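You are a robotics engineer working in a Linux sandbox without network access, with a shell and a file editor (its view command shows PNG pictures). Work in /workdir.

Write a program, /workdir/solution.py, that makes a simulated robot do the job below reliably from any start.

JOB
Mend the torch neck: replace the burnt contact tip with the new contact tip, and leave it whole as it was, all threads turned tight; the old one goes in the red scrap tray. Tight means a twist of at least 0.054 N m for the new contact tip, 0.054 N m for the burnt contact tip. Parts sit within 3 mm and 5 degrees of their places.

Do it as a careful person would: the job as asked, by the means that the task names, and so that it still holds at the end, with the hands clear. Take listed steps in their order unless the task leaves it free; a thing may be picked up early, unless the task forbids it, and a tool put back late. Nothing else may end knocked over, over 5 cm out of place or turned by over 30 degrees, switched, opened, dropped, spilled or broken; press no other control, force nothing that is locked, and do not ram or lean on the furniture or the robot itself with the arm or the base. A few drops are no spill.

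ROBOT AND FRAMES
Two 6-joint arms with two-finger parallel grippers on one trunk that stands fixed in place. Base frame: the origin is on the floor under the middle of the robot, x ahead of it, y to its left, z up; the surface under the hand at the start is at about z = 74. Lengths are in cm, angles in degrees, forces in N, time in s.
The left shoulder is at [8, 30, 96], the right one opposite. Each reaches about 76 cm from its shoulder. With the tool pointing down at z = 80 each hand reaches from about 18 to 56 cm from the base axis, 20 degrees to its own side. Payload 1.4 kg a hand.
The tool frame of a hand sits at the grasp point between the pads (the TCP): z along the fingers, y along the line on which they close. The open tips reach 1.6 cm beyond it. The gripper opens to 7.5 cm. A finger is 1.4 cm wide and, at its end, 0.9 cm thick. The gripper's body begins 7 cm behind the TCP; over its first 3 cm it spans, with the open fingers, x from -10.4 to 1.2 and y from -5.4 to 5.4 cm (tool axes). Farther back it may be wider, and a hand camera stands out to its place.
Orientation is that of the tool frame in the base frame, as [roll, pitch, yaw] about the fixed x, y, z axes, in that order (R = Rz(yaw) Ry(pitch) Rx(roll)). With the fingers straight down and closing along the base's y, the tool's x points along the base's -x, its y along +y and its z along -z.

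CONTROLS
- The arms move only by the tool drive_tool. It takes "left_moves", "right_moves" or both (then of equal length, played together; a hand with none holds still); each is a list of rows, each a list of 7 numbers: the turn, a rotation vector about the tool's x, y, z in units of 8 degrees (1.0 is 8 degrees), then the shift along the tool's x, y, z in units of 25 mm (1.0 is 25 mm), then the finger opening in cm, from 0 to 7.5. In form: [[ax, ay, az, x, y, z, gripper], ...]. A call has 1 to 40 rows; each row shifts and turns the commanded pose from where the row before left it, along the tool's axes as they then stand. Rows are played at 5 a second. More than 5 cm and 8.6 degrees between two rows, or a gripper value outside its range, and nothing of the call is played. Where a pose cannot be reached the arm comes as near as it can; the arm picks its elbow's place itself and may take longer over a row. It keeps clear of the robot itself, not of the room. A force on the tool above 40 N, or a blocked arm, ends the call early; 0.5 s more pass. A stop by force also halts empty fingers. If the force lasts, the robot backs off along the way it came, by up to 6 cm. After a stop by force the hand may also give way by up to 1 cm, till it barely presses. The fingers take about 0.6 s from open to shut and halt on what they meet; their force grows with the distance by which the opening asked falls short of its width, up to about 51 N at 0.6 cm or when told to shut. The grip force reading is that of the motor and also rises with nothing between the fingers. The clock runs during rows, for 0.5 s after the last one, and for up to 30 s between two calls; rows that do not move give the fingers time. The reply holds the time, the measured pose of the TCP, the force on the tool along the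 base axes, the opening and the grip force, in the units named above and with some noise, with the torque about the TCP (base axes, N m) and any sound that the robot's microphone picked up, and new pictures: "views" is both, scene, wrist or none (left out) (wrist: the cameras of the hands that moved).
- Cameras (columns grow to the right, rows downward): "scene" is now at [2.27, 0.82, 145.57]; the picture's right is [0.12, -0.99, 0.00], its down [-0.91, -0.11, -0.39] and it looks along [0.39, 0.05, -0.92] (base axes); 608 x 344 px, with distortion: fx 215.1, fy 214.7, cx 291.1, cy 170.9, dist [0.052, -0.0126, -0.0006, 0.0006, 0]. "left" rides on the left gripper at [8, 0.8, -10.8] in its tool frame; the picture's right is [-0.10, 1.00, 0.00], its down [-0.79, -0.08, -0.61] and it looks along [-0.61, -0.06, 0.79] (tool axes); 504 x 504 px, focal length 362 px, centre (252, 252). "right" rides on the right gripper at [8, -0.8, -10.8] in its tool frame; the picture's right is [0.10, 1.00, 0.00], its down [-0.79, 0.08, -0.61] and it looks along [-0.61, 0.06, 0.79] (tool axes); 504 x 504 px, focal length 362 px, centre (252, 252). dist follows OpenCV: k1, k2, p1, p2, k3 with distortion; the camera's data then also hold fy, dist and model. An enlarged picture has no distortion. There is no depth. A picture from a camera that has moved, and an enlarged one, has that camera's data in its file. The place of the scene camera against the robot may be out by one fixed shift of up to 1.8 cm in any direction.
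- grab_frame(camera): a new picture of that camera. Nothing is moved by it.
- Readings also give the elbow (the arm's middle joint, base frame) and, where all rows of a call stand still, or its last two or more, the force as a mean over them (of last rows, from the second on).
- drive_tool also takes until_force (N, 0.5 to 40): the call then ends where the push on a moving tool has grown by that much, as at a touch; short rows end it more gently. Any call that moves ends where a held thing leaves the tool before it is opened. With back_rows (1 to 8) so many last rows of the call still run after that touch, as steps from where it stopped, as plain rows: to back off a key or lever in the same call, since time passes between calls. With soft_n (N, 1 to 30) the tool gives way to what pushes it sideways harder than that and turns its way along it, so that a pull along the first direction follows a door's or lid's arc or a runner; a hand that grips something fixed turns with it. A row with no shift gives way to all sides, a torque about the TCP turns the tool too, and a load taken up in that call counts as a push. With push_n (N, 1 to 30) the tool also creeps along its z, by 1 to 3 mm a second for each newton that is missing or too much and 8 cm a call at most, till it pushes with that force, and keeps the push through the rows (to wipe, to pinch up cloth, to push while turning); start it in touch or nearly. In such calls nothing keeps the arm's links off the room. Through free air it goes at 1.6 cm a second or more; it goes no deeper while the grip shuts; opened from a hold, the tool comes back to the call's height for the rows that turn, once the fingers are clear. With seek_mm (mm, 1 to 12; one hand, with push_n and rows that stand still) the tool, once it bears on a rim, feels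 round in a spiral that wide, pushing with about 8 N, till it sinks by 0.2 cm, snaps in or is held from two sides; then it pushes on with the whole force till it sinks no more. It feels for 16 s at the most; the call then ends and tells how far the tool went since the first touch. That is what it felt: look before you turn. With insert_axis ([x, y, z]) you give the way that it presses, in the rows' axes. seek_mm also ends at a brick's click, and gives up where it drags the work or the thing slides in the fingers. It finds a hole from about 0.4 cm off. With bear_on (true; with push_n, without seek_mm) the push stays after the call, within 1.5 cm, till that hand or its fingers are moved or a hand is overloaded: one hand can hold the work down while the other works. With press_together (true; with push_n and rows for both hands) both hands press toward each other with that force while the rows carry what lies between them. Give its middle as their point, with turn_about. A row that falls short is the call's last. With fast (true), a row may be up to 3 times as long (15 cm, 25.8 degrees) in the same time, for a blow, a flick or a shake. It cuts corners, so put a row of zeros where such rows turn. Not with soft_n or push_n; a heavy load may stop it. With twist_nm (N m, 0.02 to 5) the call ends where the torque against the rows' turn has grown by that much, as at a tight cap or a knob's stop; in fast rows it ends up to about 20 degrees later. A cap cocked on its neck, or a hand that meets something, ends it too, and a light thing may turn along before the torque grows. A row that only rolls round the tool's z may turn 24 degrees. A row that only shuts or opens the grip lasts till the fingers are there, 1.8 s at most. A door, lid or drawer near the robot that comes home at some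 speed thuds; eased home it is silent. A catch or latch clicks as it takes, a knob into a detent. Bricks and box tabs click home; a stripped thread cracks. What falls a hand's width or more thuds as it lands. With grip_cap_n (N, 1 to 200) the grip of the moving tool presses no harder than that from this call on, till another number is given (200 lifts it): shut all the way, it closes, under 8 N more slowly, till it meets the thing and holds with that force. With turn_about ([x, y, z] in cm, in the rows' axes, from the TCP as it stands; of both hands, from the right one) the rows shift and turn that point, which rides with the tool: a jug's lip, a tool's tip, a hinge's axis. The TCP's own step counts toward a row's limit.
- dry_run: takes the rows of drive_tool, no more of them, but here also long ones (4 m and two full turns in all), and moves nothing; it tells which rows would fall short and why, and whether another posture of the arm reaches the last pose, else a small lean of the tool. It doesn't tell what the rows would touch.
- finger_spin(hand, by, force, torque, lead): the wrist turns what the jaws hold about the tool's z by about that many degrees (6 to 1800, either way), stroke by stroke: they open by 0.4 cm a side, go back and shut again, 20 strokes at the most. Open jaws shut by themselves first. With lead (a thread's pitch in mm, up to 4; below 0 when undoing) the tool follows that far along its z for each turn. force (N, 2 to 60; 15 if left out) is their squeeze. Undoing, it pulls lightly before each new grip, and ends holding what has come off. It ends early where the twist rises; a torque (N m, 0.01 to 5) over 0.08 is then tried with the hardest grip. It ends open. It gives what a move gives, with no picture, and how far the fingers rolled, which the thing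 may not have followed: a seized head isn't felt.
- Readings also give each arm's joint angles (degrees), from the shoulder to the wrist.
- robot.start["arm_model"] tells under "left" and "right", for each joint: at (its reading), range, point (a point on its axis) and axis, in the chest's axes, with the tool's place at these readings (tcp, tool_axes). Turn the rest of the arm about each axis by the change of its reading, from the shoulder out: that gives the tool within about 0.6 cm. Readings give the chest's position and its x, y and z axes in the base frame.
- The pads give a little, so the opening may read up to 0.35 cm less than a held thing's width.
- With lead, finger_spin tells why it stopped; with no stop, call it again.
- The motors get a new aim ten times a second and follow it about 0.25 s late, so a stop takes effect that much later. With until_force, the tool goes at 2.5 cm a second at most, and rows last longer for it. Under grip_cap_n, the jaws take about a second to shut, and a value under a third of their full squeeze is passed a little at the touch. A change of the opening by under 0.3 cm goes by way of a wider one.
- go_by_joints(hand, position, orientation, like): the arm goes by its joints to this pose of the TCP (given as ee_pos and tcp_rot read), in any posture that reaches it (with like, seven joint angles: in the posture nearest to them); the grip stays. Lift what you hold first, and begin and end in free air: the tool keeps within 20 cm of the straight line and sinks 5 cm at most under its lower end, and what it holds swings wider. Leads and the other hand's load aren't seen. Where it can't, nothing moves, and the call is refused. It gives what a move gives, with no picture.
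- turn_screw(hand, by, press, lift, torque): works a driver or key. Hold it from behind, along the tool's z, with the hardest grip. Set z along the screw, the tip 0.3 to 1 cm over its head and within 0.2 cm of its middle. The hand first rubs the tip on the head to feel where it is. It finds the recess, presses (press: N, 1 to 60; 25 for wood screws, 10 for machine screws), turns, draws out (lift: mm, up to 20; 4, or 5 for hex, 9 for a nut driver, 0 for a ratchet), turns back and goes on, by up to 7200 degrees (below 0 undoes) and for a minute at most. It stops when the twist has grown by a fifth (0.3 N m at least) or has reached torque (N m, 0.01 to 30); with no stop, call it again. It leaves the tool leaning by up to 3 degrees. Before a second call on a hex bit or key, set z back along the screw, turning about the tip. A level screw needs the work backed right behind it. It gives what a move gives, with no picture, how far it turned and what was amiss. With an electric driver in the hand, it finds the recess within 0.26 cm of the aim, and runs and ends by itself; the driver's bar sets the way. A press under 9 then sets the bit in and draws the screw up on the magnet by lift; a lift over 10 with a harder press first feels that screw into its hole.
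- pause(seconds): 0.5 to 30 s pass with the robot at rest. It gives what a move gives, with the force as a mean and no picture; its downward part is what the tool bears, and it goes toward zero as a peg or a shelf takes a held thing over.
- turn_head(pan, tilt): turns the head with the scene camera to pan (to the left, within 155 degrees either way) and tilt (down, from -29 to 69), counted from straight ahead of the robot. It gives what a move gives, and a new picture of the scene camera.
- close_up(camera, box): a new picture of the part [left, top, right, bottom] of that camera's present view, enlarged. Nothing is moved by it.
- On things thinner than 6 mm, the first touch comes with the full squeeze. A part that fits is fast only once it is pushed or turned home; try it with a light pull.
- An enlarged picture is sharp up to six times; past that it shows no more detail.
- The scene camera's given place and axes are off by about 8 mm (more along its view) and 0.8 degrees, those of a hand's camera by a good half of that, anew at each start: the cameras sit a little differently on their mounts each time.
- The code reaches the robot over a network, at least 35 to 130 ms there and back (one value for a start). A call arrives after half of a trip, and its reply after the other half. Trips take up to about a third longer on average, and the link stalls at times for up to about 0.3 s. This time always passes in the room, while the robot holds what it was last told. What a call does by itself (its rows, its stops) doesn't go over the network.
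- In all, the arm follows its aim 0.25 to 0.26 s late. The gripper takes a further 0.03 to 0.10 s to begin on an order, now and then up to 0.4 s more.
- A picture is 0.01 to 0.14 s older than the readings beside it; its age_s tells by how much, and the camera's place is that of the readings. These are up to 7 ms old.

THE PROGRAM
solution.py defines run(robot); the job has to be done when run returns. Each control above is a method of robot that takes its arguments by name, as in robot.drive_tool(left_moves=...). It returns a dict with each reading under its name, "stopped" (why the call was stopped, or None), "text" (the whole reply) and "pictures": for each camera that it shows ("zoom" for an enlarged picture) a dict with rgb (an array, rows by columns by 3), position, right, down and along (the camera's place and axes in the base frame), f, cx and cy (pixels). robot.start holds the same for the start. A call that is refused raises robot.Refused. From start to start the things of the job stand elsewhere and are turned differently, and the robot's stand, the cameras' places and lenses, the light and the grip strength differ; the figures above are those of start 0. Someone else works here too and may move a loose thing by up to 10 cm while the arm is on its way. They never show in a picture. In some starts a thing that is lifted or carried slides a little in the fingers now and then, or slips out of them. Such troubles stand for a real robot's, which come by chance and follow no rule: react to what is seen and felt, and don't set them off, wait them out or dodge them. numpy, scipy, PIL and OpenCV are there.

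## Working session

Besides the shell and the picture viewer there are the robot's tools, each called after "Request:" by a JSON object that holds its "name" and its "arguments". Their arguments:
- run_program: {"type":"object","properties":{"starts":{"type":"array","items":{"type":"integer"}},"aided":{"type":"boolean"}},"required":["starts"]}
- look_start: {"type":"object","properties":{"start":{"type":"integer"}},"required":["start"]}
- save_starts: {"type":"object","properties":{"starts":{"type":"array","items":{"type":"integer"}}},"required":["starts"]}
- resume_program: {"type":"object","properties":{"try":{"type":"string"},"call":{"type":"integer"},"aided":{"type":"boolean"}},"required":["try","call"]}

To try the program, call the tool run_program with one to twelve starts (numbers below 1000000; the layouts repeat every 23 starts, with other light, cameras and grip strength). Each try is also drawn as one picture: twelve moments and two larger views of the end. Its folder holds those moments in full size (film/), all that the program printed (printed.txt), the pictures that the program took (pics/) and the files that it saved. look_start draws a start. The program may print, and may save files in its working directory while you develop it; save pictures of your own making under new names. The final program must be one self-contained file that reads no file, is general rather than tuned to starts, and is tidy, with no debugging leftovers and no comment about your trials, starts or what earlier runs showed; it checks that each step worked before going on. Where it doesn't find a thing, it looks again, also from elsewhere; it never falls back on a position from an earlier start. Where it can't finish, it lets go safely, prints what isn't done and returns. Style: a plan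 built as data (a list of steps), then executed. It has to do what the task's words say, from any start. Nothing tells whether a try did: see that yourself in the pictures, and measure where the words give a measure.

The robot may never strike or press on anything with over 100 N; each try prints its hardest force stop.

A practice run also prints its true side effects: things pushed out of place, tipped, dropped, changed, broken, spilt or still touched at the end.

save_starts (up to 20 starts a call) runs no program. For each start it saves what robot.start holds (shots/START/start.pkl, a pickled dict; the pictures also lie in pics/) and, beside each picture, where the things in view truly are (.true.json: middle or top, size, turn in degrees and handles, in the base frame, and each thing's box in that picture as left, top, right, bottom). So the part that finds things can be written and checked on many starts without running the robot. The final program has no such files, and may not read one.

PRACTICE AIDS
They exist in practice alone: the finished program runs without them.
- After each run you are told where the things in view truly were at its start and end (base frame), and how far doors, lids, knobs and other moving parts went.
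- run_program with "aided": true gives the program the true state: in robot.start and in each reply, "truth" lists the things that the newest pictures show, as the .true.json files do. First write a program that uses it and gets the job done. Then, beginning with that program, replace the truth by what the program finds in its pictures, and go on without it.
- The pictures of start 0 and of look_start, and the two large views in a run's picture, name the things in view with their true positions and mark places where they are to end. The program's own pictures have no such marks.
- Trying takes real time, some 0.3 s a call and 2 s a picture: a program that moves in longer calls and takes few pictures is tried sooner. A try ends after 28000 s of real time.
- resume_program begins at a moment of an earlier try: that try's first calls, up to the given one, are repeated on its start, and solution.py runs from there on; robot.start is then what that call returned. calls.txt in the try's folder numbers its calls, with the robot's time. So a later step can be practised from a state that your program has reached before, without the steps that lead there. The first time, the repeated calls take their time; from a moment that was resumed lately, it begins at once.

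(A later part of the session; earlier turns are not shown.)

```bash
cd /workdir; cat src/e_hand.py
```

```text
# ---------------------------------------------------------------- the hand

HELD = np.array([0.0, 0.0, 1.0])    # the point between the pads through which a gripped part's axis runs
HOVER = 8.0                         # how far behind a grip the hand stops to look
CLEAR_VIEW = 0.62                   # a sighting of more than this quality is a sure one
# A fingertip and the edges of its outline, in the tool's frame with y counted outward from the pad.
FINGERTIP = np.array([0.68, 0.16, 1.42])
FINGER_EDGES = [((0.54, 0.005, 1.52), (-0.06, 0.005, 1.52), 12), ((0.64, 0.295, 1.29), (0.64, 0.46, 0.44), 12),
                ((0.68, 0.12, 1.415), (0.68, 0.22, 1.415), 7), ((0.65, 0.02, 1.39), (0.65, 0.07, 1.39), 4)]
# The wrist's motors don't roll with the tool: their centre in the tool's frame, and points on them (ahead, aside, up).
WRIST_CENTRE = np.array([-4.4, 0.0, -16.6])
WRIST = np.array([(x, *(radius * heading(yaw)[:2])) for yaw in range(0, 360, 20)
                  for x, radius in ((3, 4.3), (5, 4.3), (7, 4.3), (9, 4.3), (9, 2))]
                 + [4.5 * heading(yaw)[[0, 2, 1]] + (0, y, 7.4) for yaw in range(0, 360, 30) for y in (-4, 0, 4)])
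# Views of the neck for the calibration: yaw from the arm's bearing, lean, distance, height over the nozzle's foot.
CALIBRATION_VIEWS = [(0, 20, 5, 13), (-55, 15, 3, 10.5), (-75, 45, 6, 7.5), (-25, 25, 4, 9.6), (0, 45, 6, 7.5),
                     (75, 45, 6, 7.5), (55, 15, 3, 10.5), (25, 8, 3, 10.5), (0, 15, 3, 9.6)]


@functools.lru_cache(maxsize=None)
def hand_points(opening):
    """Points on the fingers, the gripper's body and the camera, in the tool's frame."""
    points = []
    for back in (0.1, 0.8, 1.6, 2.6, 3.6, 4.6, 5.6, 6.6, 7.6):
        for x in np.linspace(-0.7 - 1.18 * back, 0.7, 2 + int(1.2 * back)):
            points += [(x, side * (opening / 2 + y), 1.6 - back) for y in (0, 0.9 + 0.18 * back) for side in (-1, 1)]
    points += itertools.product(np.linspace(-10.4, 1.2, 9), np.linspace(-5.4, 5.4, 9), (-6.5, -10))
    points += [3.5 * heading(yaw) + [-4.4, 0, z] for yaw in range(0, 360, 36) for z in range(-12, -22, -2)]
    points += itertools.product((6.9, 8.6, 10.3), (-2.5, -0.8, 0.8, 2.5), (-9.9, -11.6, -13.3))
    points += itertools.product((2.5, 4, 5.5), (-1.2, 1.2), (-11,))
    return np.array(points, float)


def upright(hold, foot, yaw):
    """The tool pose in which a held part stands upright with its foot at this point."""
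    return pose(turn(UP * math.radians(yaw)), foot) @ np.linalg.inv(hold.frame())


def lean_of(hold):
    """The tool's lean at which a held part is upright."""
    return math.degrees(math.atan2(-hold.axis[0], -hold.axis[2]))


def skew(part, yaw):
    """By how many degrees a lying part's axis is off a yaw."""
    return 0 if part.place.standing() else wrapped(2 * (yaw_of(part.place.axis) - yaw)) / 2


def grip_pose(part, yaw, lean):
    """The tool pose for gripping a part; for a lying one the yaw is drawn onto its axis."""
    lowest = 0.6 * math.cos(math.radians(lean)) + 0.7 * abs(math.sin(math.radians(lean)))
    rise = 0 if part.place.standing() else max(0, lowest + 0.08 - part.shape.radius)
    return tool_pose(part.place.at(part.grip) + rise * UP, yaw + skew(part, yaw), lean, HELD)


def pinches(part, bearing):
    """Where (cost, point, yaw, opening) the fingers could close on a part. On a lying one they may close at an angle,
    which turns it, or on its two ends."""
    shape, place = part.shape, part.place
    shares = [0.5] if place.standing() else [0.5, 0.3, 0.7, 0.13, 0.85]
    for share, yaw in itertools.product(shares, bearing + np.arange(-120, 121, 10)):
        point, off = place.at(share * shape.length), math.radians(abs(skew(part, yaw)))
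        if off < math.radians(52):
            opening = (2 * shape.radius + 1.8 * math.sin(off)) / math.cos(off) + 1.5
            yield 2 * off ** 2 + 3 * abs(share - 0.5), point, yaw, min(7.5, opening)
        elif off >= math.radians(85) and share == 0.5:
            for aside in (0, -0.5, 0.5):
                yield 0.3 * shape.length + abs(aside), point + aside * heading(yaw), yaw, min(7.5, shape.length + 1.8)


def pokes(part, bearing, way):
    """Where (cost, point, yaw, opening) the shut fingers could stand to push a lying part along a way."""
    half = part.shape.length / 2
    behind = part.place.at(half) - way * (abs(way @ part.place.axis) * half + part.shape.radius + 1.2)
    for aside, offset in itertools.product((0, -0.6, 0.6), range(-120, 121, 20)):
        yield abs(aside), behind + aside * np.cross(UP, way), bearing + offset, 0


class Hand(Arm):
    """An arm that knows the bench: it keeps clear of things, looks at parts, and picks them up."""

    def __init__(self, robot, side, bench):
        super().__init__(robot, side)
        self.bench = bench
        self.part = self.hold = None    # the loose part in the fingers, and its pose in the tool's frame
        self.gripped_at = 0.0           # the yaw at which that part was picked up
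        self.calibrated = False
        outward = 1 if side == "left" else -1
        self.rest_q = self.solve(tool_pose([30, 40 * outward, TABLE + 24], 22 * outward, 20))

    # -- keeping clear of things

    def outline(self):
        points = hand_points(round(self.opening, 1))
        if self.part is None:
            return points
        return np.vstack([points, self.part.shape.hull(self.hold.origin, self.hold.axis)[:, ::3].reshape(-1, 3)])

    def wrist(self, tool):
        centre = apply(tool, WRIST_CENTRE)
        aside = heading(self.bearing(centre) + 90)
        ahead = unit(np.cross(tool[:3, 2], aside))
        return centre + WRIST @ [ahead, aside, np.cross(ahead, aside)]

    def clearance(self, q):
        tool = self.tool(q)
        points = np.vstack([apply(tool, self.outline()), self.wrist(tool)])
        return min(self.bench.distances(points).min(), points[:, 2].min() - TABLE)

    def room(self, tool, opening, skip=()):
        """The hand's clearance in a pose, as a share of what is wanted; little is wanted near the grip."""
        points = np.vstack([apply(tool, hand_points(round(opening, 1))), self.wrist(tool)])
        far = np.linalg.norm(points - apply(tool, HELD), axis=1)
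        heights = np.where(far > max(4, opening / 2 + 1.6), points[:, 2] - TABLE, np.inf)
        gaps = np.minimum(self.bench.distances(points, skip), heights)
        return (gaps / np.minimum(0.3 + 0.12 * far, 1.5)).min()

    def raised(self, q, level):
        """A posture over this one in which all of the hand is above a level; failing that, the same posture."""
        tool = self.tool(q)
        bearing = self.bearing(tool[:3, 3])
        for tilt, out in ((0, 0), (8, 0), (0, 3), (16, 0), (-8, 3), (24, 0), (0, 7), (32, 0), (45, 0), (30, -5)):
            tilted = swung(tool, tool[:3, 3], heading(bearing - 90) * math.radians(tilt))
            lift = level - apply(tilted, self.outline())[:, 2].min()
            if tilt == 0 and lift <= 0:
                break
            found = self.solve(shifted(tilted, max(lift, 0) * UP + out * heading(bearing)), q, margin=2)
            if found is not None:
                return found
        return q

    def route(self, goal, wanted=1.5, pace=1.0):
        """A path to a posture with the wanted clearance, or None: up, over all things, and slowly down;
        if need be, by way of the middle of the reach."""
        wanted = min(wanted, self.clearance(self.q) - 0.3, self.clearance(goal) - 0.3)
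        gap = min(0.3, self.body_gap(self.q) - 0.3)
        middles = [[]] + [[np.array([bearing, 22, 62, 75, 90, 0])] for bearing in ((self.q + goal)[0] / 2, self.q[0], goal[0])]
        for middle, level in itertools.product(middles, TABLE + np.array([8.5, 12, 15.5, 19, 23])):
            stops = [self.q, self.raised(self.q, level), *middle, self.raised(goal, level), goal]
            path = []
            for a, b, share in zip(stops, stops[1:], [pace] * (len(stops) - 2) + [pace / 2]):
                path += [] if a is b else self.sweep(a, b, share) + [b]
            if all(self.clearance(q) > wanted and self.body_gap(q) > gap for q in path):
                return path
        return None

    def travel(self, goal):
        """Go to a posture; a hand that is hemmed in creeps out with less clearance."""
        path = self.route(goal) or self.route(goal, 0.7, 0.5) or self.route(goal, 0.3, 0.3)
        if path is None:
            raise Trouble("the %s hand has no free way" % self.side)
        self.follow(path)
        note("arrived", off=round(np.linalg.norm((self.tool() - self.tool(goal))[:3, 3]), 2))
        if np.linalg.norm((self.tool() - self.tool(goal))[:3, 3]) > 4:
            raise Trouble("something holds up the %s hand" % self.side)

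    def go(self, tool):
        goal = self.solve(tool)
        if goal is None:
            raise Trouble("a place is out of the %s arm's reach" % self.side)
        self.travel(goal)

    def resting(self):
        return np.abs(self.q - self.rest_q).max() < 5

    def rest(self):
        if not self.resting():
            self.travel(self.rest_q)

    def widest_turn(self, poses, most, opening, aside=0):
        """The widest span of yaws, up to `most` degrees, in which the hand can take all of `poses(yaw)`; or None.
        Its middle is to be about `aside` degrees off the arm's bearing."""
        best = self.bearing(poses(0)[0][:3, 3]) + aside

        @functools.lru_cache(maxsize=None)
        def works(yaw):
            tools = poses(best + yaw)
            return all(self.room(tool, opening) > 0.6 and self.solve(tool, margin=4) is not None for tool in tools)
        for span in range(most, -1, -20):
            for middle in sorted(range(-120, 121, 10), key=abs):
                if all(works(yaw) for yaw in range(middle - span // 2, middle + span // 2 + 1, 10)):
                    return best + middle - span // 2, best + middle + span // 2
        return None

    # -- looking

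    def look_from(self, point, yaw, lean):
        """Bring the hand to a point, with as little more than this lean as its reach allows; whether it could be done."""
        goals = (self.solve(tool_pose(point, yaw, lean + more)) for more in range(0, 41, 5))
        goal = next((goal for goal in goals if goal is not None and self.clearance(goal) > 1.0), None)
        path = None if goal is None else self.route(goal)
        if path is not None:
            self.follow(path)
        return path is not None

    def hidden(self, points):
        """Which points, in the hand camera's frame, the gripper hides."""
        share = np.linspace(0.01, 0.7, 70)[:, None]
        x, y, z = np.moveaxis(apply(self.eye(), points[:, None] * (1 - share)), -1, 0)
        back, out = 1.65 - z, np.abs(y) - self.opening / 2
        finger = (back > 0) & (out > 0.04) & (out < 0.4 + 0.25 * back) & (x < 0.75) & (x > -0.7 - 1.18 * back)
        return (finger | ((z < -5.8) & (x < 1.3) & (np.abs(y) < 5.5))).any(1)

    def sight(self, shape, colour, guess, reach, doubt, frame=None):
        """Find a part within `reach` cm and about `doubt` degrees of a guess, or None. Both are in the
        room's frame, unless the camera's pose in another frame is given."""
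        frame = self.camera() if frame is None else frame
        guess = guess.moved(np.linalg.inv(frame))
        origin = guess.origin
        if reach > 0.8:
            picture = self.snap()
            origin, score = match(shape, picture, colour(picture), origin, guess.axis, reach)
            if score < 0.25:
                return None
        picture = self.zoom(shape.hull(origin, guess.axis))
        origin, score = match(shape, picture, colour(picture), origin, guess.axis, 0.8)
        found = fit(shape, picture, origin, guess.axis, doubt, self.hidden)
        note("sight", arm=self, picture=picture, found=found, shape=shape, guess=guess, score=score)
        return found.moved(frame) if found.quality > 0.45 and score > 0.15 else None

    def examine(self, part, around, reach):
        """Look for a part, standing or lying, within `reach` cm of a point; its pose in the room, or None."""
        for guesses in self.bench.candidates(part, self.snap())[:3]:
            if np.linalg.norm((guesses[0].at(part.shape.middle) - around)[:2]) > reach:
                continue
            lying = [guess for guess in guesses if not guess.standing()]
            turned = [guess for guess in lying if guess.axis @ lying[0].axis < 0]
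            chosen = [guess for guess in guesses if guess.standing() or guess in lying[:1] + turned[:1]]
            seen = [guess.moved(np.linalg.inv(self.camera())) for guess in chosen]
            picture = self.zoom([part.shape.hull(guess.origin, guess.axis) for guess in seen], 6)
            colour, best = part.colour(picture), Sighting(around, UP, 0.45)
            for guess, start in zip(chosen, seen):
                origin = match(part.shape, picture, colour, start.origin, start.axis, 1.0)[0]
                found = fit(part.shape, picture, origin, start.axis, 2 if guess.standing() else 6, self.hidden)
                note("sight", arm=self, picture=picture, found=found, shape=part.shape, guess=start, score=guess.quality)
                found = found.moved(self.camera())
                middle = found.at(part.shape.middle)
                rise, along = (middle - guess.at(part.shape.middle))[2], middle - self.camera()[:3, 3]
                # A picture tells little along its ray, least of all where a part merges with its shadow.
                grounded = middle - along * rise / along[2]
                if not -0.9 < rise < 1.7:
                    found = Sighting(grounded - part.shape.middle * guess.axis, guess.axis, min(found.quality, CLEAR_VIEW))
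                elif not guess.standing() and self.bench.distances(np.array([grounded, middle - rise * UP]), [part]).min() > 0:
                    found = Sighting(grounded - part.shape.middle * found.axis, found.axis, found.quality)
                if found.quality > best.quality and abs(rise) < 3.5:
                    best = found
                if best.quality > 0.72:
                    break
            if best.quality > 0.45:
                return best
        return None

    def check_hold(self):
        """See how the held part sits in the fingers now; whether it could be made out."""
        shape, middle = self.part.shape, self.hold.at(self.part.grip)
        for reach, swing in ((0.8, 0), (2.5, 0), (2.5, 20), (2.5, -20), (2.5, 40), (2.5, -40)):
            self.feel()
            guess = self.hold.moved(swung(np.eye(4), middle, [0, math.radians(swing), 0]))
            found = self.sight(shape, self.part.colour, guess, reach, 10, self.eye())
            if found is not None and abs(found.at(self.part.grip)[1]) < 0.4:
                self.hold = found
                return True
        return False

    def feel(self):
        """Make sure that the held part is still between the pads."""
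        if self.opening < 0.5:
            name, self.part = self.part.name, None
            raise Trouble("the %s slipped out of the fingers" % name)

    # -- calibration

    def watch_fingertips(self, evidence):
        """Each fingertip of the open hand in the tool's frame, and the ray along which the hand camera sees it.
        The evidence adds up from view to view, since only what lies behind the fingers changes."""
        fingertips = []
        for side in (-1, 1):
            in_tool = pose(np.diag([1, side, 1]), [0, side * 3.75, 0])
            finger = np.linalg.inv(self.mount) @ in_tool
            picture = self.zoom(apply(finger, FINGERTIP), most=4.5)
            down, right = np.gradient(cv2.GaussianBlur(picture["rgb"].astype(np.float32), (0, 0), 1.1), axis=(0, 1))
            size = len(down)
            for a, b, count in FINGER_EDGES:
                points = pixel(picture, apply(finger, np.linspace(a, b, count))) - pixel(picture, apply(finger, FINGERTIP))
                x, y = unit(points[-1] - points[0]).tolist()
                edge = np.linalg.norm(down * x - right * y, axis=2) - np.linalg.norm(right * x + down * y, axis=2)
                edge = np.pad(np.log1p(np.maximum(edge, 0) / 2), size)
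                for column, row in np.rint(points).astype(int) + size:
                    evidence[side] += edge[row:row + size, column:column + size]
            at = np.unravel_index(np.argmax(evidence[side]), (size, size))
            note("fingertip", side_=side, at=at, top=evidence[side].max())
            fingertips.append((apply(in_tool, FINGERTIP), ray(picture, at[::-1])))
        return fingertips

    def fit_errors(self, views, fingertips, shape):
        """Fit the arm's errors to its views of the upright neck and of its own fingertips.
        Returns by how many times their usual error each view and the worse fingertip miss."""
        def misses(errors):
            eye, out = self.eye(errors), []
            for q, slack, seen in views:
                found = seen.moved(self.tool(q, slack, errors) @ eye)
                out.append((found.at(shape.middle) - self.bench.neck - shape.middle * UP) / 0.08)
                out.append(np.degrees(found.axis[:2]) / (0.3 if shape is NOZZLE else 1.0))
            for end, direction in fingertips:
                end = apply(np.linalg.inv(eye), end)
                out.append((end[:2] - direction[:2] * end[2]) / 0.015)
            return np.concatenate(out + [errors / ERROR_SIZE])
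        result = least_squares(misses, np.zeros(len(ERROR_SIZE)), loss="soft_l1", f_scale=2.0, max_nfev=40)
        self.errors, left = result.x, np.abs(result.fun[:-len(ERROR_SIZE)])
        note("calibrate", errors=result.x, rest=result.fun[:-len(result.x)])
        return left[:-4].reshape(-1, 5).max(1), left[-4:].max()

    def calibrate(self):
        """Look at the neck from all sides, to learn where the hand and its camera truly are."""
        neck = self.bench.neck
        shape, colour = (NOZZLE, copper) if self.bench.on_neck(self.bench.nozzle) else (HOLDER, brass)
        views, misses, finger_miss, evidence = [], np.zeros(0), 0, {-1: 0, 1: 0}
        self.errors = np.zeros(len(ERROR_SIZE))
        self.fingers(7.5)
        fingertips = self.watch_fingertips(evidence)
        for offset, lean, distance, height in CALIBRATION_VIEWS:
            yaw = self.bearing(neck) + offset
            if not self.look_from(neck + UP * (height if views else max(height, 13)) - distance * heading(yaw), yaw, lean):
                continue
            if len(views) < 4 or finger_miss > 4:
                fingertips = self.watch_fingertips(evidence)
            seen = self.sight(shape, colour, Sighting(neck, UP), 2.5 if views else 7, 8)
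            if seen is not None:
                views.append((self.q, self.slack, seen.moved(np.linalg.inv(self.camera()))))
                misses, finger_miss = self.fit_errors(views, fingertips, shape)
        if (misses < 3).sum() < 4 or finger_miss > 8:
            raise Trouble("the %s hand's views of the neck and of its fingers don't agree" % self.side)
        self.calibrated = True

    # -- gripping

    def grips(self, part, skip):
        """The ways (cost, yaw, lean) in which the hand could grip a part and touch nothing but the parts in `skip`."""
        place, opening = part.place, 2 * part.shape.radius + 2.2
        bearing = self.bearing(part.middle())
        if place.standing():
            choices = itertools.product(bearing + np.arange(-105, 106, 15), (15, 22, 30, 38, 45, 52))
        else:
            choices = itertools.product(yaw_of(place.axis) + np.array([0, 180]), (-28, -15, 0, 15, 30, 40, 50))
        for yaw, lean in choices:
            tool = grip_pose(part, yaw, lean)
            room = min(self.room(backed(tool, back), opening, skip) for back in (0, 2, 4, 6, HOVER))
            for back in (0, HOVER):
                line = np.linspace(part.middle(), apply(backed(tool, back), self.eye()[:3, 3]), 20)[2:]
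                room = min(room, 0.6 + self.bench.distances(line, skip).min() / 2)
            held_at = lean if part is self.bench.burnt else lean_of(place.moved(np.linalg.inv(tool)))
            if room > 0.4:
                cost = abs(held_at - 15) / 25 + (held_at < -30) + (wrapped(yaw - bearing) / 70) ** 2
                cost += 2 * sum(hand is self and abs(wrapped(yaw - y)) < 20 and abs(lean - l) < 10 for hand, y, l in part.tried)
                yield cost + 6 * max(0, 1.3 - room) ** 2, yaw, lean

    def descents(self, part, stands):
        """The ways (cost, tool pose, opening) in which the hand could come straight down to some stands by a part."""
        floor = part.place.origin[2] if part.place.standing() else part.middle()[2] - part.shape.radius
        for cost, point, yaw, opening in stands(part, self.bearing(part.middle())):
            if self.bench.distances(point[None], [part])[0] < 0.3:
                continue
            for lean, roll in itertools.product((-28, -15, 0, 15, 28, 40), (0, -12, 12)):
                tool = swung(tool_pose(point, yaw, lean, HELD), point, heading(yaw) * math.radians(roll))
                rise = max(0, floor + 0.15 - apply(tool, hand_points(round(opening, 1))[:8])[:, 2].min())
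                tool = shifted(tool, rise * UP)
                room = self.room(tool, opening) if rise < 0.55 else 0
                if room > 0.45 and self.room(shifted(tool, 2 * UP), opening) > 0.45:
                    yield cost + abs(roll) / 20 + rise + 8 * max(0, 1.1 - room) ** 2, tool, opening

    def can_slide(self, part, tool, opening, shift):
        """Whether the hand can come down to a pose, slide a part by a shift, and draw back."""
        tools = [shifted(tool, share * shift) for share in (1, 0.75, 0.5, 0.25)]
        tools += [backed(tools[0], 5), shifted(tool, 5 * UP)]
        return all(self.room(t, opening, [part]) > 0.45 for t in tools) and all(self.solve(t) is not None for t in tools[::2])

    def lifted(self, part, tool):
        """Where the hand takes a part that it has gripped."""
        return shifted(tool, 8.5 * UP) if self.bench.on_neck(part) else shifted(backed(tool, 5), 2 * UP)

    def close_in(self, part, yaw, lean):
        """From the hover, bring the fingers round a part, watching it all the way, and shut them."""
        def look():
            found = self.sight(part.shape, part.colour, part.place, 0.8, 2 if part.place.standing() else 6)
            if found is None:
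                raise Trouble("the %s is not where it was" % part.name)
            part.place = found
            return grip_pose(part, yaw, lean)
        tolerance = (0.2, 0.1, 0.2, 2.5, 6) if part.place.standing() else (0.25, 0.15, 0.1, 2.5, 4)
        self.anchor()
        self.slide(backed(grip_pose(part, yaw, lean), 3.5), 0.8)
        self.slide(look(), 0.5)
        for _ in range(3):
            target = look()
            if np.abs(self.miss(target, HELD, tolerance)[0]).max() < 1.3:
                break
            self.settle(target, HELD, tolerance, 4)
        hold = part.place.moved(np.linalg.inv(self.tool()))
        self.fingers(2 * part.shape.radius + 0.7, 2, grip_cap_n=200)
        self.fingers(0)
        self.check_grip(part)
        hold.origin[1] -= hold.at(part.grip)[1]
        self.part, self.hold, self.gripped_at = part, hold, self.yaw()

    def check_grip(self, part):
        if abs(self.opening - 2 * part.shape.radius) > 0.5:
            raise Trouble("the fingers did not close on the %s" % part.name)

    def pull(self, height, enough, gently=False):
        """Pull upward with growing force, by aiming up to `height` cm higher; whether the hand rose `enough`.
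        A gentle pull ends as soon as the hand's lag and the force together show that it is held."""
        start, q = self.tool(), self.q
        aims = self.led(self.line(shifted(start, (height - 0.01) * UP), 0.2))
        for last in range(3, len(aims) + 1, 3):
            self.send(aims[last - 3:last] + [aims[last - 1]])
            aimed, rose = 0.2 * last, (self.tool() - start)[2, 3]
            note("pull", aim=round(aimed, 1), rose=round(rose, 2), force=self.force)
            if rose > enough:
                return True
            if gently and aimed - rose - 0.05 * self.force[2] > 0.5 + 0.4 * aimed:
                break
        self.send([q])
        return False

    def comes_free(self):
        """Whether what the fingers hold follows a light pull."""
        return self.pull(1.8, 0.65, gently=True)

    def let_go(self, back=5.0):
        """Open the fingers a little and draw them back from what they held, as far as the arm reaches."""
        self.anchor()
        self.fingers(min(7.5, self.opening + 2.2) if self.grip < 1 else self.grip)
        if self.part is not None:
            self.part.turned += self.yaw() - self.gripped_at
        self.part = None
        tools = [backed(self.tool(), far) for far in np.arange(back, -0.5, -1)]
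        self.slide(next((tool for tool in tools if self.solve(tool, self.q, margin=1) is not None), tools[-1]), 0.8)

    def laid(self, point, yaw, lean):
        """The tool pose in which the held part just touches down, with its middle over a point."""
        tool = tool_pose(point, yaw, lean)
        middle, lowest = apply(tool, self.hold.at(self.part.shape.middle)), apply(tool, self.outline())[:, 2].min()
        return shifted(tool, point - [middle[0], middle[1], lowest])

    def ways_down(self, point, leans, rise, aside=0):
        """The yaws and leans for putting the held part down at a point from `rise` cm over it, the best first.
        The yaw is to be about `aside` degrees off the arm's bearing."""
        choices = itertools.product(range(-90, 91, 15), leans)
        for offset, lean in sorted(choices, key=lambda choice: abs(abs(choice[0]) - aside) + 2 * abs(choice[1] - leans[0])):
            yaw = self.bearing(point) + offset
            tool = self.laid(point, yaw, lean)
            tools = [tool, shifted(tool, 5 * UP), shifted(tool, rise * UP), backed(tool, 5), backed(tool, rise)]
            if all(self.room(t, self.opening + 2) > 0.9 and self.solve(t) is not None for t in tools):
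                yield yaw, lean
```

```bash
cd /workdir; sed -n 268,450p src/f_job.py
```

```text
        return next(itertools.chain(ways(pinches, outward(range(0, 360, 20))[:15]), pushes), None)

    def drag(self, part):
        """Pinch or push a part and so slide it into the open; whether there was a way to."""
        self.search(part)
        way = self.choose_drag(part)
        if way is None:
            return False
        hand, tool, opening, shift = way
        note("drag", name=part.name, hand=hand.side, middle=part.middle(), shift=shift, opening=round(opening, 1), z=tool[:3, 2], y=tool[:3, 1], axis=part.place.axis)
        self.use(hand)
        hand.fingers(opening, grip_cap_n=15)
        hand.go(shifted(tool, HOVER * UP))
        self.misses.append(tool)
        found = hand.examine(part, part.middle(), 3)
        if found is not None and found.quality > CLEAR_VIEW and angle(found.axis, part.place.axis) < 15:
            note("drag_look", by=found.at(part.shape.middle) - part.middle())
            tool, part.place = shifted(tool, (found.at(part.shape.middle) - part.middle()) * (1 - UP)), found
        hand.anchor()
        hand.slide(shifted(tool, 0.5 * UP), 0.5)
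        hand.settle(tool, HELD, (0.25, 0.2, 0.12, 2.5, 4), 4)
        if opening:
            hand.fingers(0, 8)
            if hand.opening < 0.5:
                raise Trouble("the fingers did not close on the %s" % part.name)
        hand.slide(shifted(tool, shift + 0.15 * UP), 0.4)
        part.place = part.place.moved(shifted(np.eye(4), shift))
        hand.let_go()
        self.misses.pop()
        return True

    def lift_off_neck(self):
        """Lift a part that is held over the neck well clear of it: one that has slid in the fingers may still be round the tip."""
        hand, neck = self.hand, self.bench.neck
        off = apply(hand.tool(), hand.hold.origin) - neck
        if np.linalg.norm(off[:2]) < 2.5 and -2 < off[2] < CLEAR_HEIGHT - 0.5:
            hand.slide(hand.tool(hand.raised(hand.q, neck[2] + CLEAR_HEIGHT)), 0.5)
            note("lifted", before=off, after=apply(hand.tool(), hand.hold.origin) - neck)
            hand.feel()

    def put_down(self, avoid=()):
        """Stand or lay the held part on a bare piece of the bench, out of the way of what is still to be done
        and so that it can be gripped anew. A part that can't be stood up is best laid across the arm's bearing."""
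        bench, hand, part = self.bench, self.hand, self.hand.part
        self.lift_off_neck()
        lean, aside = lean_of(hand.hold), 0
        if not -29 < lean < 54:
            lean, aside = lean - math.copysign(90, lean), 80
        needed = [np.full(3, np.inf), *avoid]
        if bench.new.place is not None and not bench.on_neck(bench.new):
            grip = self.choose_grip(bench.new)
            tools = [backed(grip_pose(bench.new, *grip[1:]), back) for back in (0, HOVER)] if grip else []
            needed += [point for tool in tools for point in apply(tool, hand_points(3.4)) if point[2] < TABLE + 9]
        needed, bare = np.array(needed), bench.bare(self.picture)
        edge = brink(bare)

        def cost(point):
            away = np.linalg.norm((needed - point)[:, :2], axis=1).min()
            free = min(bare[tuple(cell_of(point))], bench.distances(point[None] + UP)[0], 6.5)
            stretch = max(abs(hand.reach(point) - 37) - 7, 0)
            carry = np.linalg.norm((point - bench.neck)[:2])
            return 0.3 * carry + 0.2 * stretch + 0.6 * edge[tuple(cell_of(point))] - free - min(away, 5)
        floor = bench.neck - NECK_HEIGHT * UP
        points = [floor + far * heading(yaw) for far in range(6, 23, 2) for yaw in range(0, 360, 12)]
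        points = [point for point in sorted(points, key=cost)[:60] if bare[tuple(cell_of(point))] > 3]
        ways = ((point, *way) for point in points for way in hand.ways_down(point, [lean], HOVER + 2, aside))
        first = next(ways, None)
        if first is None:
            raise Trouble("there is no room on the bench for the %s" % part.name)
        ways = itertools.islice(itertools.chain([first], ways), 150)
        point, yaw, lean = next((way for way in ways if self.handy(part, hand.hold.moved(hand.laid(*way)))), first)
        note("put_down", point=point, yaw=round(yaw - hand.bearing(point)), lean=round(lean), bare=round(bare[tuple(cell_of(point))], 1), first=point is first[0])
        hand.go(shifted(hand.laid(point, yaw, lean), 4 * UP))
        hand.feel()
        if part is not bench.burnt and hand.check_hold():
            lean += wrapped(4 * (lean_of(hand.hold) - lean)) / 4
        target = hand.laid(point, yaw, lean)
        hand.anchor()
        hand.slide(shifted(target, UP), 0.7)
        hand.slide(shifted(target, -0.7 * UP), 0.25)
        note("down", rest=(hand.tool() - target)[:3, 3], force=hand.force)
        hand.feel()
        part.place = hand.hold.moved(hand.tool())
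        hand.let_go()

    # -- turning a tip

    def reach_for_tip(self, way):
        """Bring the open fingers round the tip on the neck. Returns the pose at which a stroke begins, and its turn."""
        hand, neck = self.hand, self.bench.neck
        best = None
        for lean in (15, 22, 30, 38):
            yaws = hand.widest_turn(lambda yaw: [tool_pose(neck + h * UP, yaw, lean, HELD) for h in (SCREW_GRIP, 9)], STROKE, 3.0)
            if yaws and (best is None or yaws[1] - yaws[0] > best[2] - best[1] + 1):
                best = lean, *yaws
            if best and best[2] - best[1] > STROKE - 1:
                break
        if best is None or best[2] - best[1] < STROKE / 3:
            raise Trouble("the %s hand can't turn round the neck" % hand.side)
        lean, low, high = best
        start = tool_pose(neck + SCREW_GRIP * UP, low if way > 0 else high, lean, HELD)
        hand.fingers(3.2)
        hand.go(shifted(start, 4.5 * UP))
        hand.anchor()
        if hand.sight(HOLDER, brass, Sighting(neck, UP), 0.8, 2) is None:
            raise Trouble("the tip's holder is not to be seen")
        hand.slide(start, 0.6)
        note("strokes", lean=lean, low=low - hand.bearing(neck), high=high - hand.bearing(neck))
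        return start, way * (high - low)

    def stroke(self, part, start, degrees, grip):
        """Grip the tip on the neck and turn it once. Returns the twist that the hand feels at the end."""
        hand = self.hand
        if hand.settle(start, HELD, (0.15, 0.2, 0.2, 1.5, 6)) > 3:
            raise Trouble("the fingers can't be brought round the %s" % part.name)
        hand.fingers(0, 4 if grip > 100 else 7, grip_cap_n=grip)
        if hand.opening < 0.5:
            part.place = None
        hand.check_grip(part)
        start = shifted(start, UP * (apply(hand.tool(), HELD) - apply(start, HELD)))
        path = hand.arc(start, self.bench.neck, degrees, STROKE_RISE * degrees / STROKE)
        aims = hand.led(path)
        hand.send(aims + aims[-1:] * 2)
        twist = -math.copysign(1, degrees) * hand.moment[2]
        note("stroke", twist=twist, lag=(hand.q - hand.aim).round(1), force=hand.force, moment=hand.moment, at=apply(hand.tool(), HELD) - self.bench.neck, o=hand.opening)
        hand.send(path[-1:])
        return twist

    def stroke_back(self, start, degrees):
        hand, neck = self.hand, self.bench.neck
        hand.fingers(3.0, 3)
        hand.follow(hand.arc(swung(start, neck, UP * math.radians(degrees)), neck, -degrees))

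    def seating(self, part, expected):
        """How high the foot of a part on the neck is, measured against the neck itself, and how much the part leans.
        Both are infinite if it is not there."""
        hand, neck = self.hand, self.bench.neck
        found = hand.sight(part.shape, part.colour, Sighting(neck + expected * UP, UP), 0.8, 2)
        if found is None:
            return math.inf, math.inf
        eye, middle = hand.camera()[:3, 3], found.at(part.shape.middle)
        holder = None if part is self.bench.nozzle else hand.sight(HOLDER, brass, Sighting(neck, UP), 0.8, 2)
        base = neck + HOLDER.middle * UP if holder is None else holder.at(HOLDER.middle)
        far = np.linalg.norm((neck - eye)[:2])
        levels = [eye[2] + (p - eye)[2] * far / np.linalg.norm((p - eye)[:2]) for p in (middle, base)]
        height = levels[0] - part.shape.middle - levels[1] + HOLDER.middle
        note("height", name=part.name, height=height, plain=found.origin - neck, lean=np.degrees(found.axis[:2]))
        return (height, angle(found.axis, UP)) if np.linalg.norm((middle - base)[:2]) < 0.7 else (math.inf, math.inf)

    # -- fitting a part to the neck

    def mouth(self):
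        """Where the hand camera sees the middle of the holder's top; if that is out of view, a tip in it tells."""
        neck, marks = self.bench.neck, [(HOLDER, brass, 0)] + [(TIP, copper, SEAT_HEIGHT)] * self.tight
        for shape, colour, height in marks:
            found = self.hand.sight(shape, colour, Sighting(neck + height * UP, UP), 0.8, 1.5)
            if found is not None and np.linalg.norm(found.origin - neck - height * UP) < 1.2:
                return found.at(shape.middle) + (MOUTH_HEIGHT - height - shape.middle) * UP
        raise Trouble("the tip's holder is not to be seen")

    def line_up(self, yaw, height):
        """Hold the part upright with its foot at a height over the holder's top. Returns the middle of that top."""
        hand, tolerance = self.hand, (0.2, 0.2, 0.3, 2, 8)
        for _ in range(3):
            if not hand.check_hold():
                raise Trouble("the %s can't be made out in the fingers" % hand.part.name)
            mouth = self.mouth()
            target = upright(hand.hold, mouth + height * UP, yaw)
            miss = np.abs(hand.miss(target, hand.hold.origin, tolerance)[0]).max()
            if miss > 2.5:
                hand.slide(target, 0.4)
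            if hand.settle(target, hand.hold.origin, tolerance) < 1.3 and miss < 2.5:
                break
        return mouth

    def peck(self, aim, yaw, depth):
        """Lower the held part onto a point, aiming `depth` below it. Returns the tool's pose before that."""
        hand, foot = self.hand, self.hand.hold.origin
        way, step = hand.shoulder_way(foot)
        over = hand.tool(hand.trace([upright(hand.hold, aim, yaw)])[0] + 0.6 * step)
        hand.settle(over, foot, (0.06, 0.06, 0.25, 1.2, 8), 8, way)
        over = hand.tool()
        hand.bob(foot, aim[2] - depth)
```

```bash
cd /workdir; cat src/a_base.py src/b_arm.py
```

```text
import collections
import functools
import itertools
import math

import cv2
import numpy as np
from scipy.ndimage import gaussian_filter1d
from scipy.optimize import least_squares
from scipy.spatial.transform import Rotation

UP = np.array([0.0, 0.0, 1.0])
TABLE = 74.0


class Trouble(Exception):
    """A step did not work out."""


# ---------------------------------------------------------------- geometry

def unit(v):
    return v / np.linalg.norm(v, axis=-1, keepdims=True)


def turn(vector):
    """Rotation matrix of a rotation vector in radians."""
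    return cv2.Rodrigues(np.array(vector, float))[0]


def turn_vector(matrix):
    return Rotation.from_matrix(matrix).as_rotvec()


def pose(rotation, position):
    out = np.eye(4)
    out[:3, :3], out[:3, 3] = rotation, position
    return out


def apply(frame, points):
    return np.asarray(points) @ frame[:3, :3].T + frame[:3, 3]


def shifted(frame, shift):
    return pose(frame[:3, :3], frame[:3, 3] + shift)


def swung(frame, pivot, vector):
    """The frame turned about a point of the room."""
    rotation = turn(vector)
    return pose(rotation @ frame[:3, :3], pivot + rotation @ (frame[:3, 3] - pivot))


def blend(a, b, share):
    rotation = a[:3, :3] @ turn(share * turn_vector(a[:3, :3].T @ b[:3, :3]))
    return pose(rotation, a[:3, 3] + share * (b[:3, 3] - a[:3, 3]))


def heading(yaw):
    return np.array([math.cos(math.radians(yaw)), math.sin(math.radians(yaw)), 0.0])


def yaw_of(vector):
    return math.degrees(math.atan2(vector[1], vector[0]))


def wrapped(degrees):
    return (degrees + 180) % 360 - 180


def flat_pose(point, yaw):
    """A frame that lies on the bench."""
    return pose(turn(UP * math.radians(yaw)), [point[0], point[1], TABLE])


def backed(tool, distance):
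    return shifted(tool, -distance * tool[:3, 2])


def tool_pose(point, yaw, lean, held=(0.0, 0.0, 0.0)):
    """Fingers down, leaning toward yaw, with the tool's point `held` at `point`."""
    rotation = turn(UP * math.radians(yaw)) @ turn([0, -math.radians(lean), 0]) @ np.diag([-1.0, 1.0, -1.0])
    return pose(rotation, np.asarray(point) - rotation @ held)


def angle(a, b):
    return math.degrees(math.acos(np.clip(unit(a) @ unit(b), -1, 1)))


def camera_pose(picture):
    axes = np.array([picture["right"], picture["down"], picture["along"]]).T
    return pose(Rotation.from_matrix(axes).as_matrix(), picture["position"])


def pixel(picture, points):
    """Array indices (column, row) of points given in the camera's frame."""
    flat = points[..., :2] / points[..., 2:]
    k = picture.get("dist", (0, 0))
    r2 = (flat ** 2).sum(-1, keepdims=True)
    flat = flat * (1 + k[0] * r2 + k[1] * r2 ** 2)
    return flat * [picture["f"], picture.get("fy", picture["f"])] + [picture["cx"] - 0.5, picture["cy"] - 0.5]


def ray(picture, pixels):
    """Directions (z = 1) in the camera's frame of pixels of an undistorted picture."""
    flat = (np.asarray(pixels, float) + 0.5 - [picture["cx"], picture["cy"]]) / picture["f"]
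    return np.concatenate([flat, np.ones_like(flat[..., :1])], -1)


def ground(picture, pixels, level):
    """Where the rays of pixels meet a level plane."""
    camera = picture["camera"]
    rays = ray(picture, pixels) @ camera[:3, :3].T
    return camera[:3, 3] + rays * (level - camera[2, 3]) / np.minimum(rays[..., 2:], -1e-3)


# ---------------------------------------------------------------- the arm

JOINTS = [0, 1, 3, 4, 5, 6]
FRICTION = np.array([0.4, 1.7, 1.05, 1.1, 1.05, 0.8])    # degrees by which a moving joint trails its aim
SCATTER = np.array([0.12, 0.3, 0.25, 0.2, 0.18, 0.18])   # degrees by which a short move misses
STIFFNESS = np.array([1.4, 1.4, 1.4, 0.18, 0.18, 0.18])  # N m for each degree by which a joint trails
PLAY = np.array([0.17, 0, 0, 0, 0, 0])                   # degrees of backlash to either side
LONGEST_LEAD = 10.8                                      # how far the commanded pose may lie beyond the hand in a push
# Errors that are calibrated: joint zeros, sag, camera shift, camera turn, shift of the whole arm.
ERROR_SIZE = np.array([2.0] * 6 + [1.5] * 3 + [0.45] * 3 + [0.5] * 3 + [2.0, 2.0, 0.1])
HAND_CORNERS = np.array([(-10.4, y, z) for y in (-5.4, 0, 5.4) for z in (-6.5, -10)]
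                        + [(1.2, -5.4, -8), (1.2, 5.4, -8), (10.3, 0, -12), (0, 0, 1.6), (-7.9, 0, -18), (-4.4, 0, -26)])


class Arm:
    """One arm: its kinematics, the calibration of its errors, and moves that make up for friction."""

    def __init__(self, robot, side):
        self.robot, self.side = robot, side
        model = robot.start["arm_model"][side]
        chest = np.array(robot.start["chest position"])
        self.zero = np.array(model["at"])[JOINTS]
        self.limits = np.array(model["range"])[JOINTS]
        self.points = np.array(model["point"])[JOINTS] + chest
        self.axes = unit(np.array(model["axis"])[JOINTS])
        self.home = pose(Rotation.from_matrix(np.array(model["tool_axes"]).T).as_matrix(), model["tcp"] + chest)
        self.mount = np.linalg.inv(self.home) @ camera_pose(robot.start["pictures"][side])
        self.errors = np.zeros(len(ERROR_SIZE))
        self.lag = np.array([FRICTION, FRICTION])
        self.slack = np.zeros(6)
        self.q = self.zero.copy()
        self.aim = None
        self.grip = 7.5
        self.cast = 1.0
        self.read(robot.start)

    # -- kinematics

    def chain(self, q):
        """Tool pose and Jacobian (per radian) for joint angles."""
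        rotation, shift, axes, points = np.eye(3), np.zeros(3), np.empty((6, 3)), np.empty((6, 3))
        for j in range(6):
            axes[j], points[j] = rotation @ self.axes[j], rotation @ self.points[j] + shift
            step = turn(axes[j] * math.radians(q[j] - self.zero[j]))
            rotation, shift = step @ rotation, points[j] + step @ (shift - points[j])
        tool = pose(rotation, shift) @ self.home
        return tool, np.vstack([np.cross(axes, tool[:3, 3] - points).T, axes.T])

    def invert(self, tool, seed):
        """Joint angles near the seed for a tool pose, or None."""
        q, weight = np.array(seed, float), np.array([1, 1, 1, 20, 20, 20.0])
        for _ in range(30):
            now, jacobian = self.chain(q)
            miss = np.r_[tool[:3, 3] - now[:3, 3], turn_vector(tool[:3, :3] @ now[:3, :3].T)] * weight
            if np.linalg.norm(miss) < 1e-3:
                return q
            jacobian = jacobian * weight[:, None]
            step = np.degrees(np.linalg.solve(jacobian.T @ jacobian + 0.05 * np.eye(6), jacobian.T @ miss))
            q += step * min(1, 20 / np.abs(step).max())
        return None

    def levers(self, q):
        """How much the hand's weight loads the three pitch joints."""
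        tool, jacobian = self.chain(q)
        arm = tool[:3, :3] @ [-4.0, 0.0, -11.0]
        return -(jacobian[2] + np.cross(jacobian[3:].T, arm)[:, 2])[1:4] / 30

    def bias(self, q, slack, errors=None):
        """True joint angles less their readings."""
        errors = self.errors if errors is None else errors
        return errors[:6] + np.r_[0, errors[6:9] * self.levers(q), 0, 0] - slack

    def tool(self, q=None, slack=None, errors=None):
        """Where the tool truly is."""
        q, slack = self.q if q is None else q, self.slack if slack is None else slack
        errors = self.errors if errors is None else errors
        return shifted(self.chain(q + self.bias(q, slack, errors))[0], errors[15:])

    def eye(self, errors=None):
        """The hand camera's true pose in the tool's frame."""
        errors = self.errors if errors is None else errors
        return pose(turn(np.radians(errors[12:15])) @ self.mount[:3, :3], self.mount[:3, 3] + errors[9:12])

    def camera(self):
        return self.tool() @ self.eye()

    def yaw(self):
        return yaw_of(self.tool()[:3, 1]) - 90

    def bearing(self, point):
        return yaw_of(point - self.errors[15:] - self.points[0])

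    def reach(self, point):
        return np.linalg.norm((point - self.points[0])[:2])

    def seed(self, tool):
        """Joint angles from which the search for a pose converges."""
        bearing = self.bearing(tool[:3, 3])
        roll = wrapped(yaw_of(tool[:3, 1]) - 90 - bearing)
        return np.array([bearing * self.axes[0][2], 25, 90, 55, 90, roll * self.axes[5][2]])

    def solve(self, tool, seed=None, margin=3.0):
        """Readings at which the tool truly has this pose, well inside the joints' ranges, or None."""
        true = self.invert(shifted(tool, -self.errors[15:]), self.seed(tool) if seed is None else seed)
        if true is None:
            return None
        q = true - self.bias(true, self.slack)
        q = true - self.bias(q, self.slack)
        inside = (q > self.limits[:, 0] + margin).all() and (q < self.limits[:, 1] - margin).all()
        return q if inside and q[2] > 26 + 2 * margin and self.body_gap(q) > margin - 1.5 else None

    def body_gap(self, q):
        """How far the hand is from the robot's stand, its trunk and the arm's own foot."""
        corners = apply(self.chain(q)[0], HAND_CORNERS)
        x, y, z = corners.T
        foot = np.linalg.norm((corners - self.points[0])[:, :2], axis=1)
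        return min(np.maximum(x - 17, z - 90).min(), np.maximum(x - 16.5, np.abs(y) - 15).min(), foot.min() - 8.5, 80 - q[2] / 2)

    # -- talking to the robot

    def read(self, reply):
        side = self.side
        rough = np.array(reply[side + "_joint angles"])[JOINTS]
        rotation = Rotation.from_euler("xyz", reply[side + "_tcp_rot"], degrees=True).as_matrix()
        fine = self.invert(pose(rotation, reply[side + "_ee_pos"]), rough)
        q = rough if fine is None or np.abs(fine - rough).max() > 1 else fine
        self.slack = np.clip(self.slack + q - self.q, -PLAY, PLAY)
        self.q, self.reply = q, reply
        self.opening = reply[side + "_opening"]
        self.force = np.array(reply[side + "_force"])
        self.moment = np.array(reply[side + "_moment"])

    def anchor(self):
        """Make the commanded pose a known one: the pose that the hand has now."""
        q = np.clip(self.q, self.limits[:, 0] + 1, self.limits[:, 1] - 1)
        tool = self.chain(q)[0]
        euler = Rotation.from_matrix(tool[:3, :3]).as_euler("xyz", degrees=True)
        self.read(self.robot.go_by_joints(hand=self.side, position=tool[:3, 3].tolist(), orientation=euler.tolist()))
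        self.aim = q

    def send(self, aims, grip=None, **options):
        """Play joint aims as rows."""
        if self.aim is None:
            self.anchor()
        grips = np.broadcast_to(self.grip if grip is None else grip, len(aims))
        rows, last = [], self.aim
        for aim, opening in zip(aims, grips):
            aim = np.clip(aim, self.limits[:, 0] + 0.5, self.limits[:, 1] - 0.5)
            for count in itertools.count(1):
                tools = [self.chain(last + (aim - last) * k / count)[0] for k in range(count + 1)]
                steps = [np.linalg.inv(a) @ b for a, b in zip(tools, tools[1:])]
                part = np.array([np.r_[np.degrees(turn_vector(s[:3, :3])) / 8, s[:3, 3] / 2.5, opening] for s in steps])
                if np.linalg.norm(part[:, :3], axis=1).max() < 1.05 and np.linalg.norm(part[:, 3:6], axis=1).max() < 1.9:
                    break
            rows += part.tolist()
            last = aim
        self.aim, self.grip = last, float(grips[-1])
        for first in range(0, len(rows), 40):
            self.drive(rows[first:first + 40], **options)

    def drive(self, rows, **options):
        reply = self.robot.drive_tool(**{self.side + "_moves": rows}, **options)
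        self.read(reply)
        if reply["stopped"] or "out of reach" in reply["text"]:
            self.aim = None
            raise Trouble("the %s arm stopped: %s" % (self.side, reply["stopped"] or "out of reach"))

    # -- moves

    def led(self, path):
        """Aims that make the joints follow a path of joint angles in spite of their friction."""
        aims, last, way = [], self.q, np.zeros(6)
        moving = np.ptp([last] + path, axis=0) > 0.7 * SCATTER
        for q in path:
            way = np.clip(way + (q - last) / 0.06, -1, 1) * moving
            aims.append(q + way * np.where(way > 0, self.lag[0], self.lag[1]))
            last = q
        return aims

    def follow(self, path, grip=None, **options):
        """Run along a path of joint angles and come to rest at its end."""
        aims = self.led(path)
        self.send(aims + [aims[-1]] * 2 + [path[-1]], grip, **options)

    def trace(self, tools):
        """Joint angles along a row of true tool poses."""
        path = [self.q]
        for tool in tools:
            path.append(self.solve(tool, path[-1], margin=0.5))
            if path[-1] is None:
                raise Trouble("a place is out of the %s arm's reach" % self.side)
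        return path[1:]

    def line(self, target, step=1.0):
        """Joint angles along the straight way to a true tool pose."""
        start = self.tool()
        far = np.linalg.norm(target[:3, 3] - start[:3, 3])
        swing = np.degrees(np.linalg.norm(turn_vector(start[:3, :3].T @ target[:3, :3])))
        count = max(1, math.ceil(far / step), math.ceil(swing / 4))
        return self.trace(blend(start, target, k / count) for k in range(1, count + 1))

    def arc(self, start, pivot, degrees, rise=0.0):
        """Joint angles for a turn about an upright axis."""
        count = max(1, math.ceil(abs(degrees) / 5))
        shares = np.arange(1, count + 1) / count
        return self.trace(shifted(swung(start, pivot, UP * math.radians(degrees * s)), UP * rise * s) for s in shares)

    def sweep(self, start, end, pace):
        """Joint angles on the direct way between two postures, at a share of the full pace."""
        far = np.linalg.norm(self.chain(end)[0][:3, 3] - self.chain(start)[0][:3, 3])
        count = max(1, math.ceil(max(np.abs((end - start) / [4, 4, 5, 5, 5, 7]).max(), far / 2) / pace))
        return [start + (end - start) * k / count for k in range(1, count + 1)]

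    def slide(self, target, step=1.0, grip=None):
        self.follow(self.line(target, step), grip)

    def motions(self, point, q=None):
        """How a point of the tool moves (a column for each joint, per radian)."""
        tool, jacobian = self.chain(self.q if q is None else q)
        return jacobian[:3] + np.cross(jacobian[3:].T, tool[:3, :3] @ point).T

    def shoulder_way(self, point):
        """How a point of the tool moves when the shoulder alone raises it by 1 cm, and the joints' turn for that."""
        way = self.motions(point)[:, 1]
        return way / way[2], np.eye(6)[1] * math.degrees(1 / way[2])

    def per_newton(self, point, q):
        """By how much the joints' aims must lead for a point of the tool to push straight down with 1 N."""
        return -self.motions(point, q)[2] / 100 / STIFFNESS

    def hardest_push(self, point, q):
        """How hard a point of the tool can push straight down in a posture."""
        return LONGEST_LEAD / np.linalg.norm(self.chain(q)[1][:3] @ np.radians(self.per_newton(point, q)))

    def bob(self, point, level):
        """Bring a point of the tool to a level by the shoulder alone; friction keeps the other joints still."""
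        self.anchor()
        step = self.shoulder_way(point)[1] * (level - apply(self.tool(), point)[2])
        self.follow([self.q + step * share for share in np.linspace(0.2, 1, 5)])

    def miss(self, target, point, tolerance, way=UP):
        """How far a point of the tool and the tool's attitude are from a target, in units of the tolerance
        (tool x, tool y, height, tilt, yaw), and how the joints change that. A miss along `way` is one of height."""
        now, jacobian = self.tool(), self.chain(self.q)[1]
        across = unit(now[:3, 1] * [1, 1, 0])
        scale = np.zeros((6, 6))
        scale[:3, :3] = np.array([np.cross(UP, across), across, UP]) / np.array(tolerance[:3])[:, None]
        scale[:2, 2] = -scale[:2, :2] @ way[:2]
        scale[3:, 3:] = np.diag(1 / np.radians([tolerance[3], tolerance[3], tolerance[4]]))
        jacobian[:3] = self.motions(point)
        miss = np.r_[apply(target, point) - apply(now, point), turn_vector(target[:3, :3] @ now[:3, :3].T)]
        return scale @ miss, scale @ jacobian * math.pi / 180

    def nudge(self, miss, jacobian):
        """Move those joints that are likely to leave the least miss, and learn their friction.
        Returns whether any move promised a gain."""
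        best, step = 0.8 * (miss ** 2).sum(), np.zeros(6)
        for count in range(1, 7):
            for chosen in map(list, itertools.combinations(range(6), count)):
                part = jacobian[:, chosen]
                change = np.linalg.solve(part.T @ part + 0.01 * np.eye(count), part.T @ miss)
                scatter = np.maximum(SCATTER[chosen], 1.6 * SCATTER[chosen] - np.abs(change))
                cost = ((miss - part @ change) ** 2).sum() + ((part * scatter) ** 2).sum()
                if cost < best:
                    best, step = cost, np.zeros(6)
                    step[chosen] = change
        if not step.any():
            return False
        way = np.sign(step)
        before, goal = self.q, self.q + step + np.abs(way) * (way * PLAY - self.slack)
        aim = goal + way * np.where(way > 0, self.lag[0], self.lag[1])
        self.send([aim] * 3 + [goal])
        for j in np.flatnonzero(way):
            row = int(way[j] < 0)
            trailed = (aim[j] - self.q[j]) * way[j]
            moved = (self.q[j] - before[j]) * way[j] > 0.08
            lag = self.lag[row, j] + (0.4 * (trailed - self.lag[row, j]) if moved else 0.12)
            self.lag[row, j] = np.clip(lag, 0.4 * FRICTION[j], 1.8 * FRICTION[j])
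        return True

    def settle(self, target, point, tolerance, tries=6, way=UP):
        """Nudge the joints till the tool is within the tolerance of a target. Returns the miss that is left."""
        self.anchor()
        miss, jacobian = self.miss(target, point, tolerance, way)
        for _ in range(tries):
            if np.abs(miss).max() < 1 or not self.nudge(miss, jacobian):
                break
            miss, jacobian = self.miss(target, point, tolerance, way)
        note("settle", miss=miss * np.array(tolerance)[[0, 1, 2, 3, 3, 4]], tries=_)
        if np.linalg.norm(apply(target, point) - apply(self.tool(), point)) > 1.0:
            raise Trouble("something holds up the %s hand" % self.side)
        return np.abs(miss).max()

    def fingers(self, opening, rows=4, **options):
        """Set the opening with the arm at rest."""
        if self.aim is None:
            self.anchor()
        self.send([self.aim] * rows, opening, **options)

    # -- pictures

    def snap(self):
        picture = self.robot.grab_frame(camera=self.side)["pictures"][self.side]
        self.cast = colour_cast(picture["rgb"])
        return dict(picture, camera=self.camera(), cast=self.cast)

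    def zoom(self, points, border=12, most=6):
        """An enlarged picture that takes in these points, given in the hand camera's frame."""
        view = self.robot.start["pictures"][self.side]
        size, pixels = len(view["rgb"]), pixel(view, np.reshape(points, (-1, 3)))
        low, high = pixels.min(0), pixels.max(0)
        half = int(np.clip((high - low).max() / 2 + border, size / 2 / most, size / 2))
        x, y = np.clip((low + high) / 2, half, size - half).astype(int).tolist()
        reply = self.robot.close_up(camera=self.side, box=[x - half, y - half, x + half, y + half])
        return dict(reply["pictures"]["zoom"], camera=self.camera(), cast=self.cast)
```

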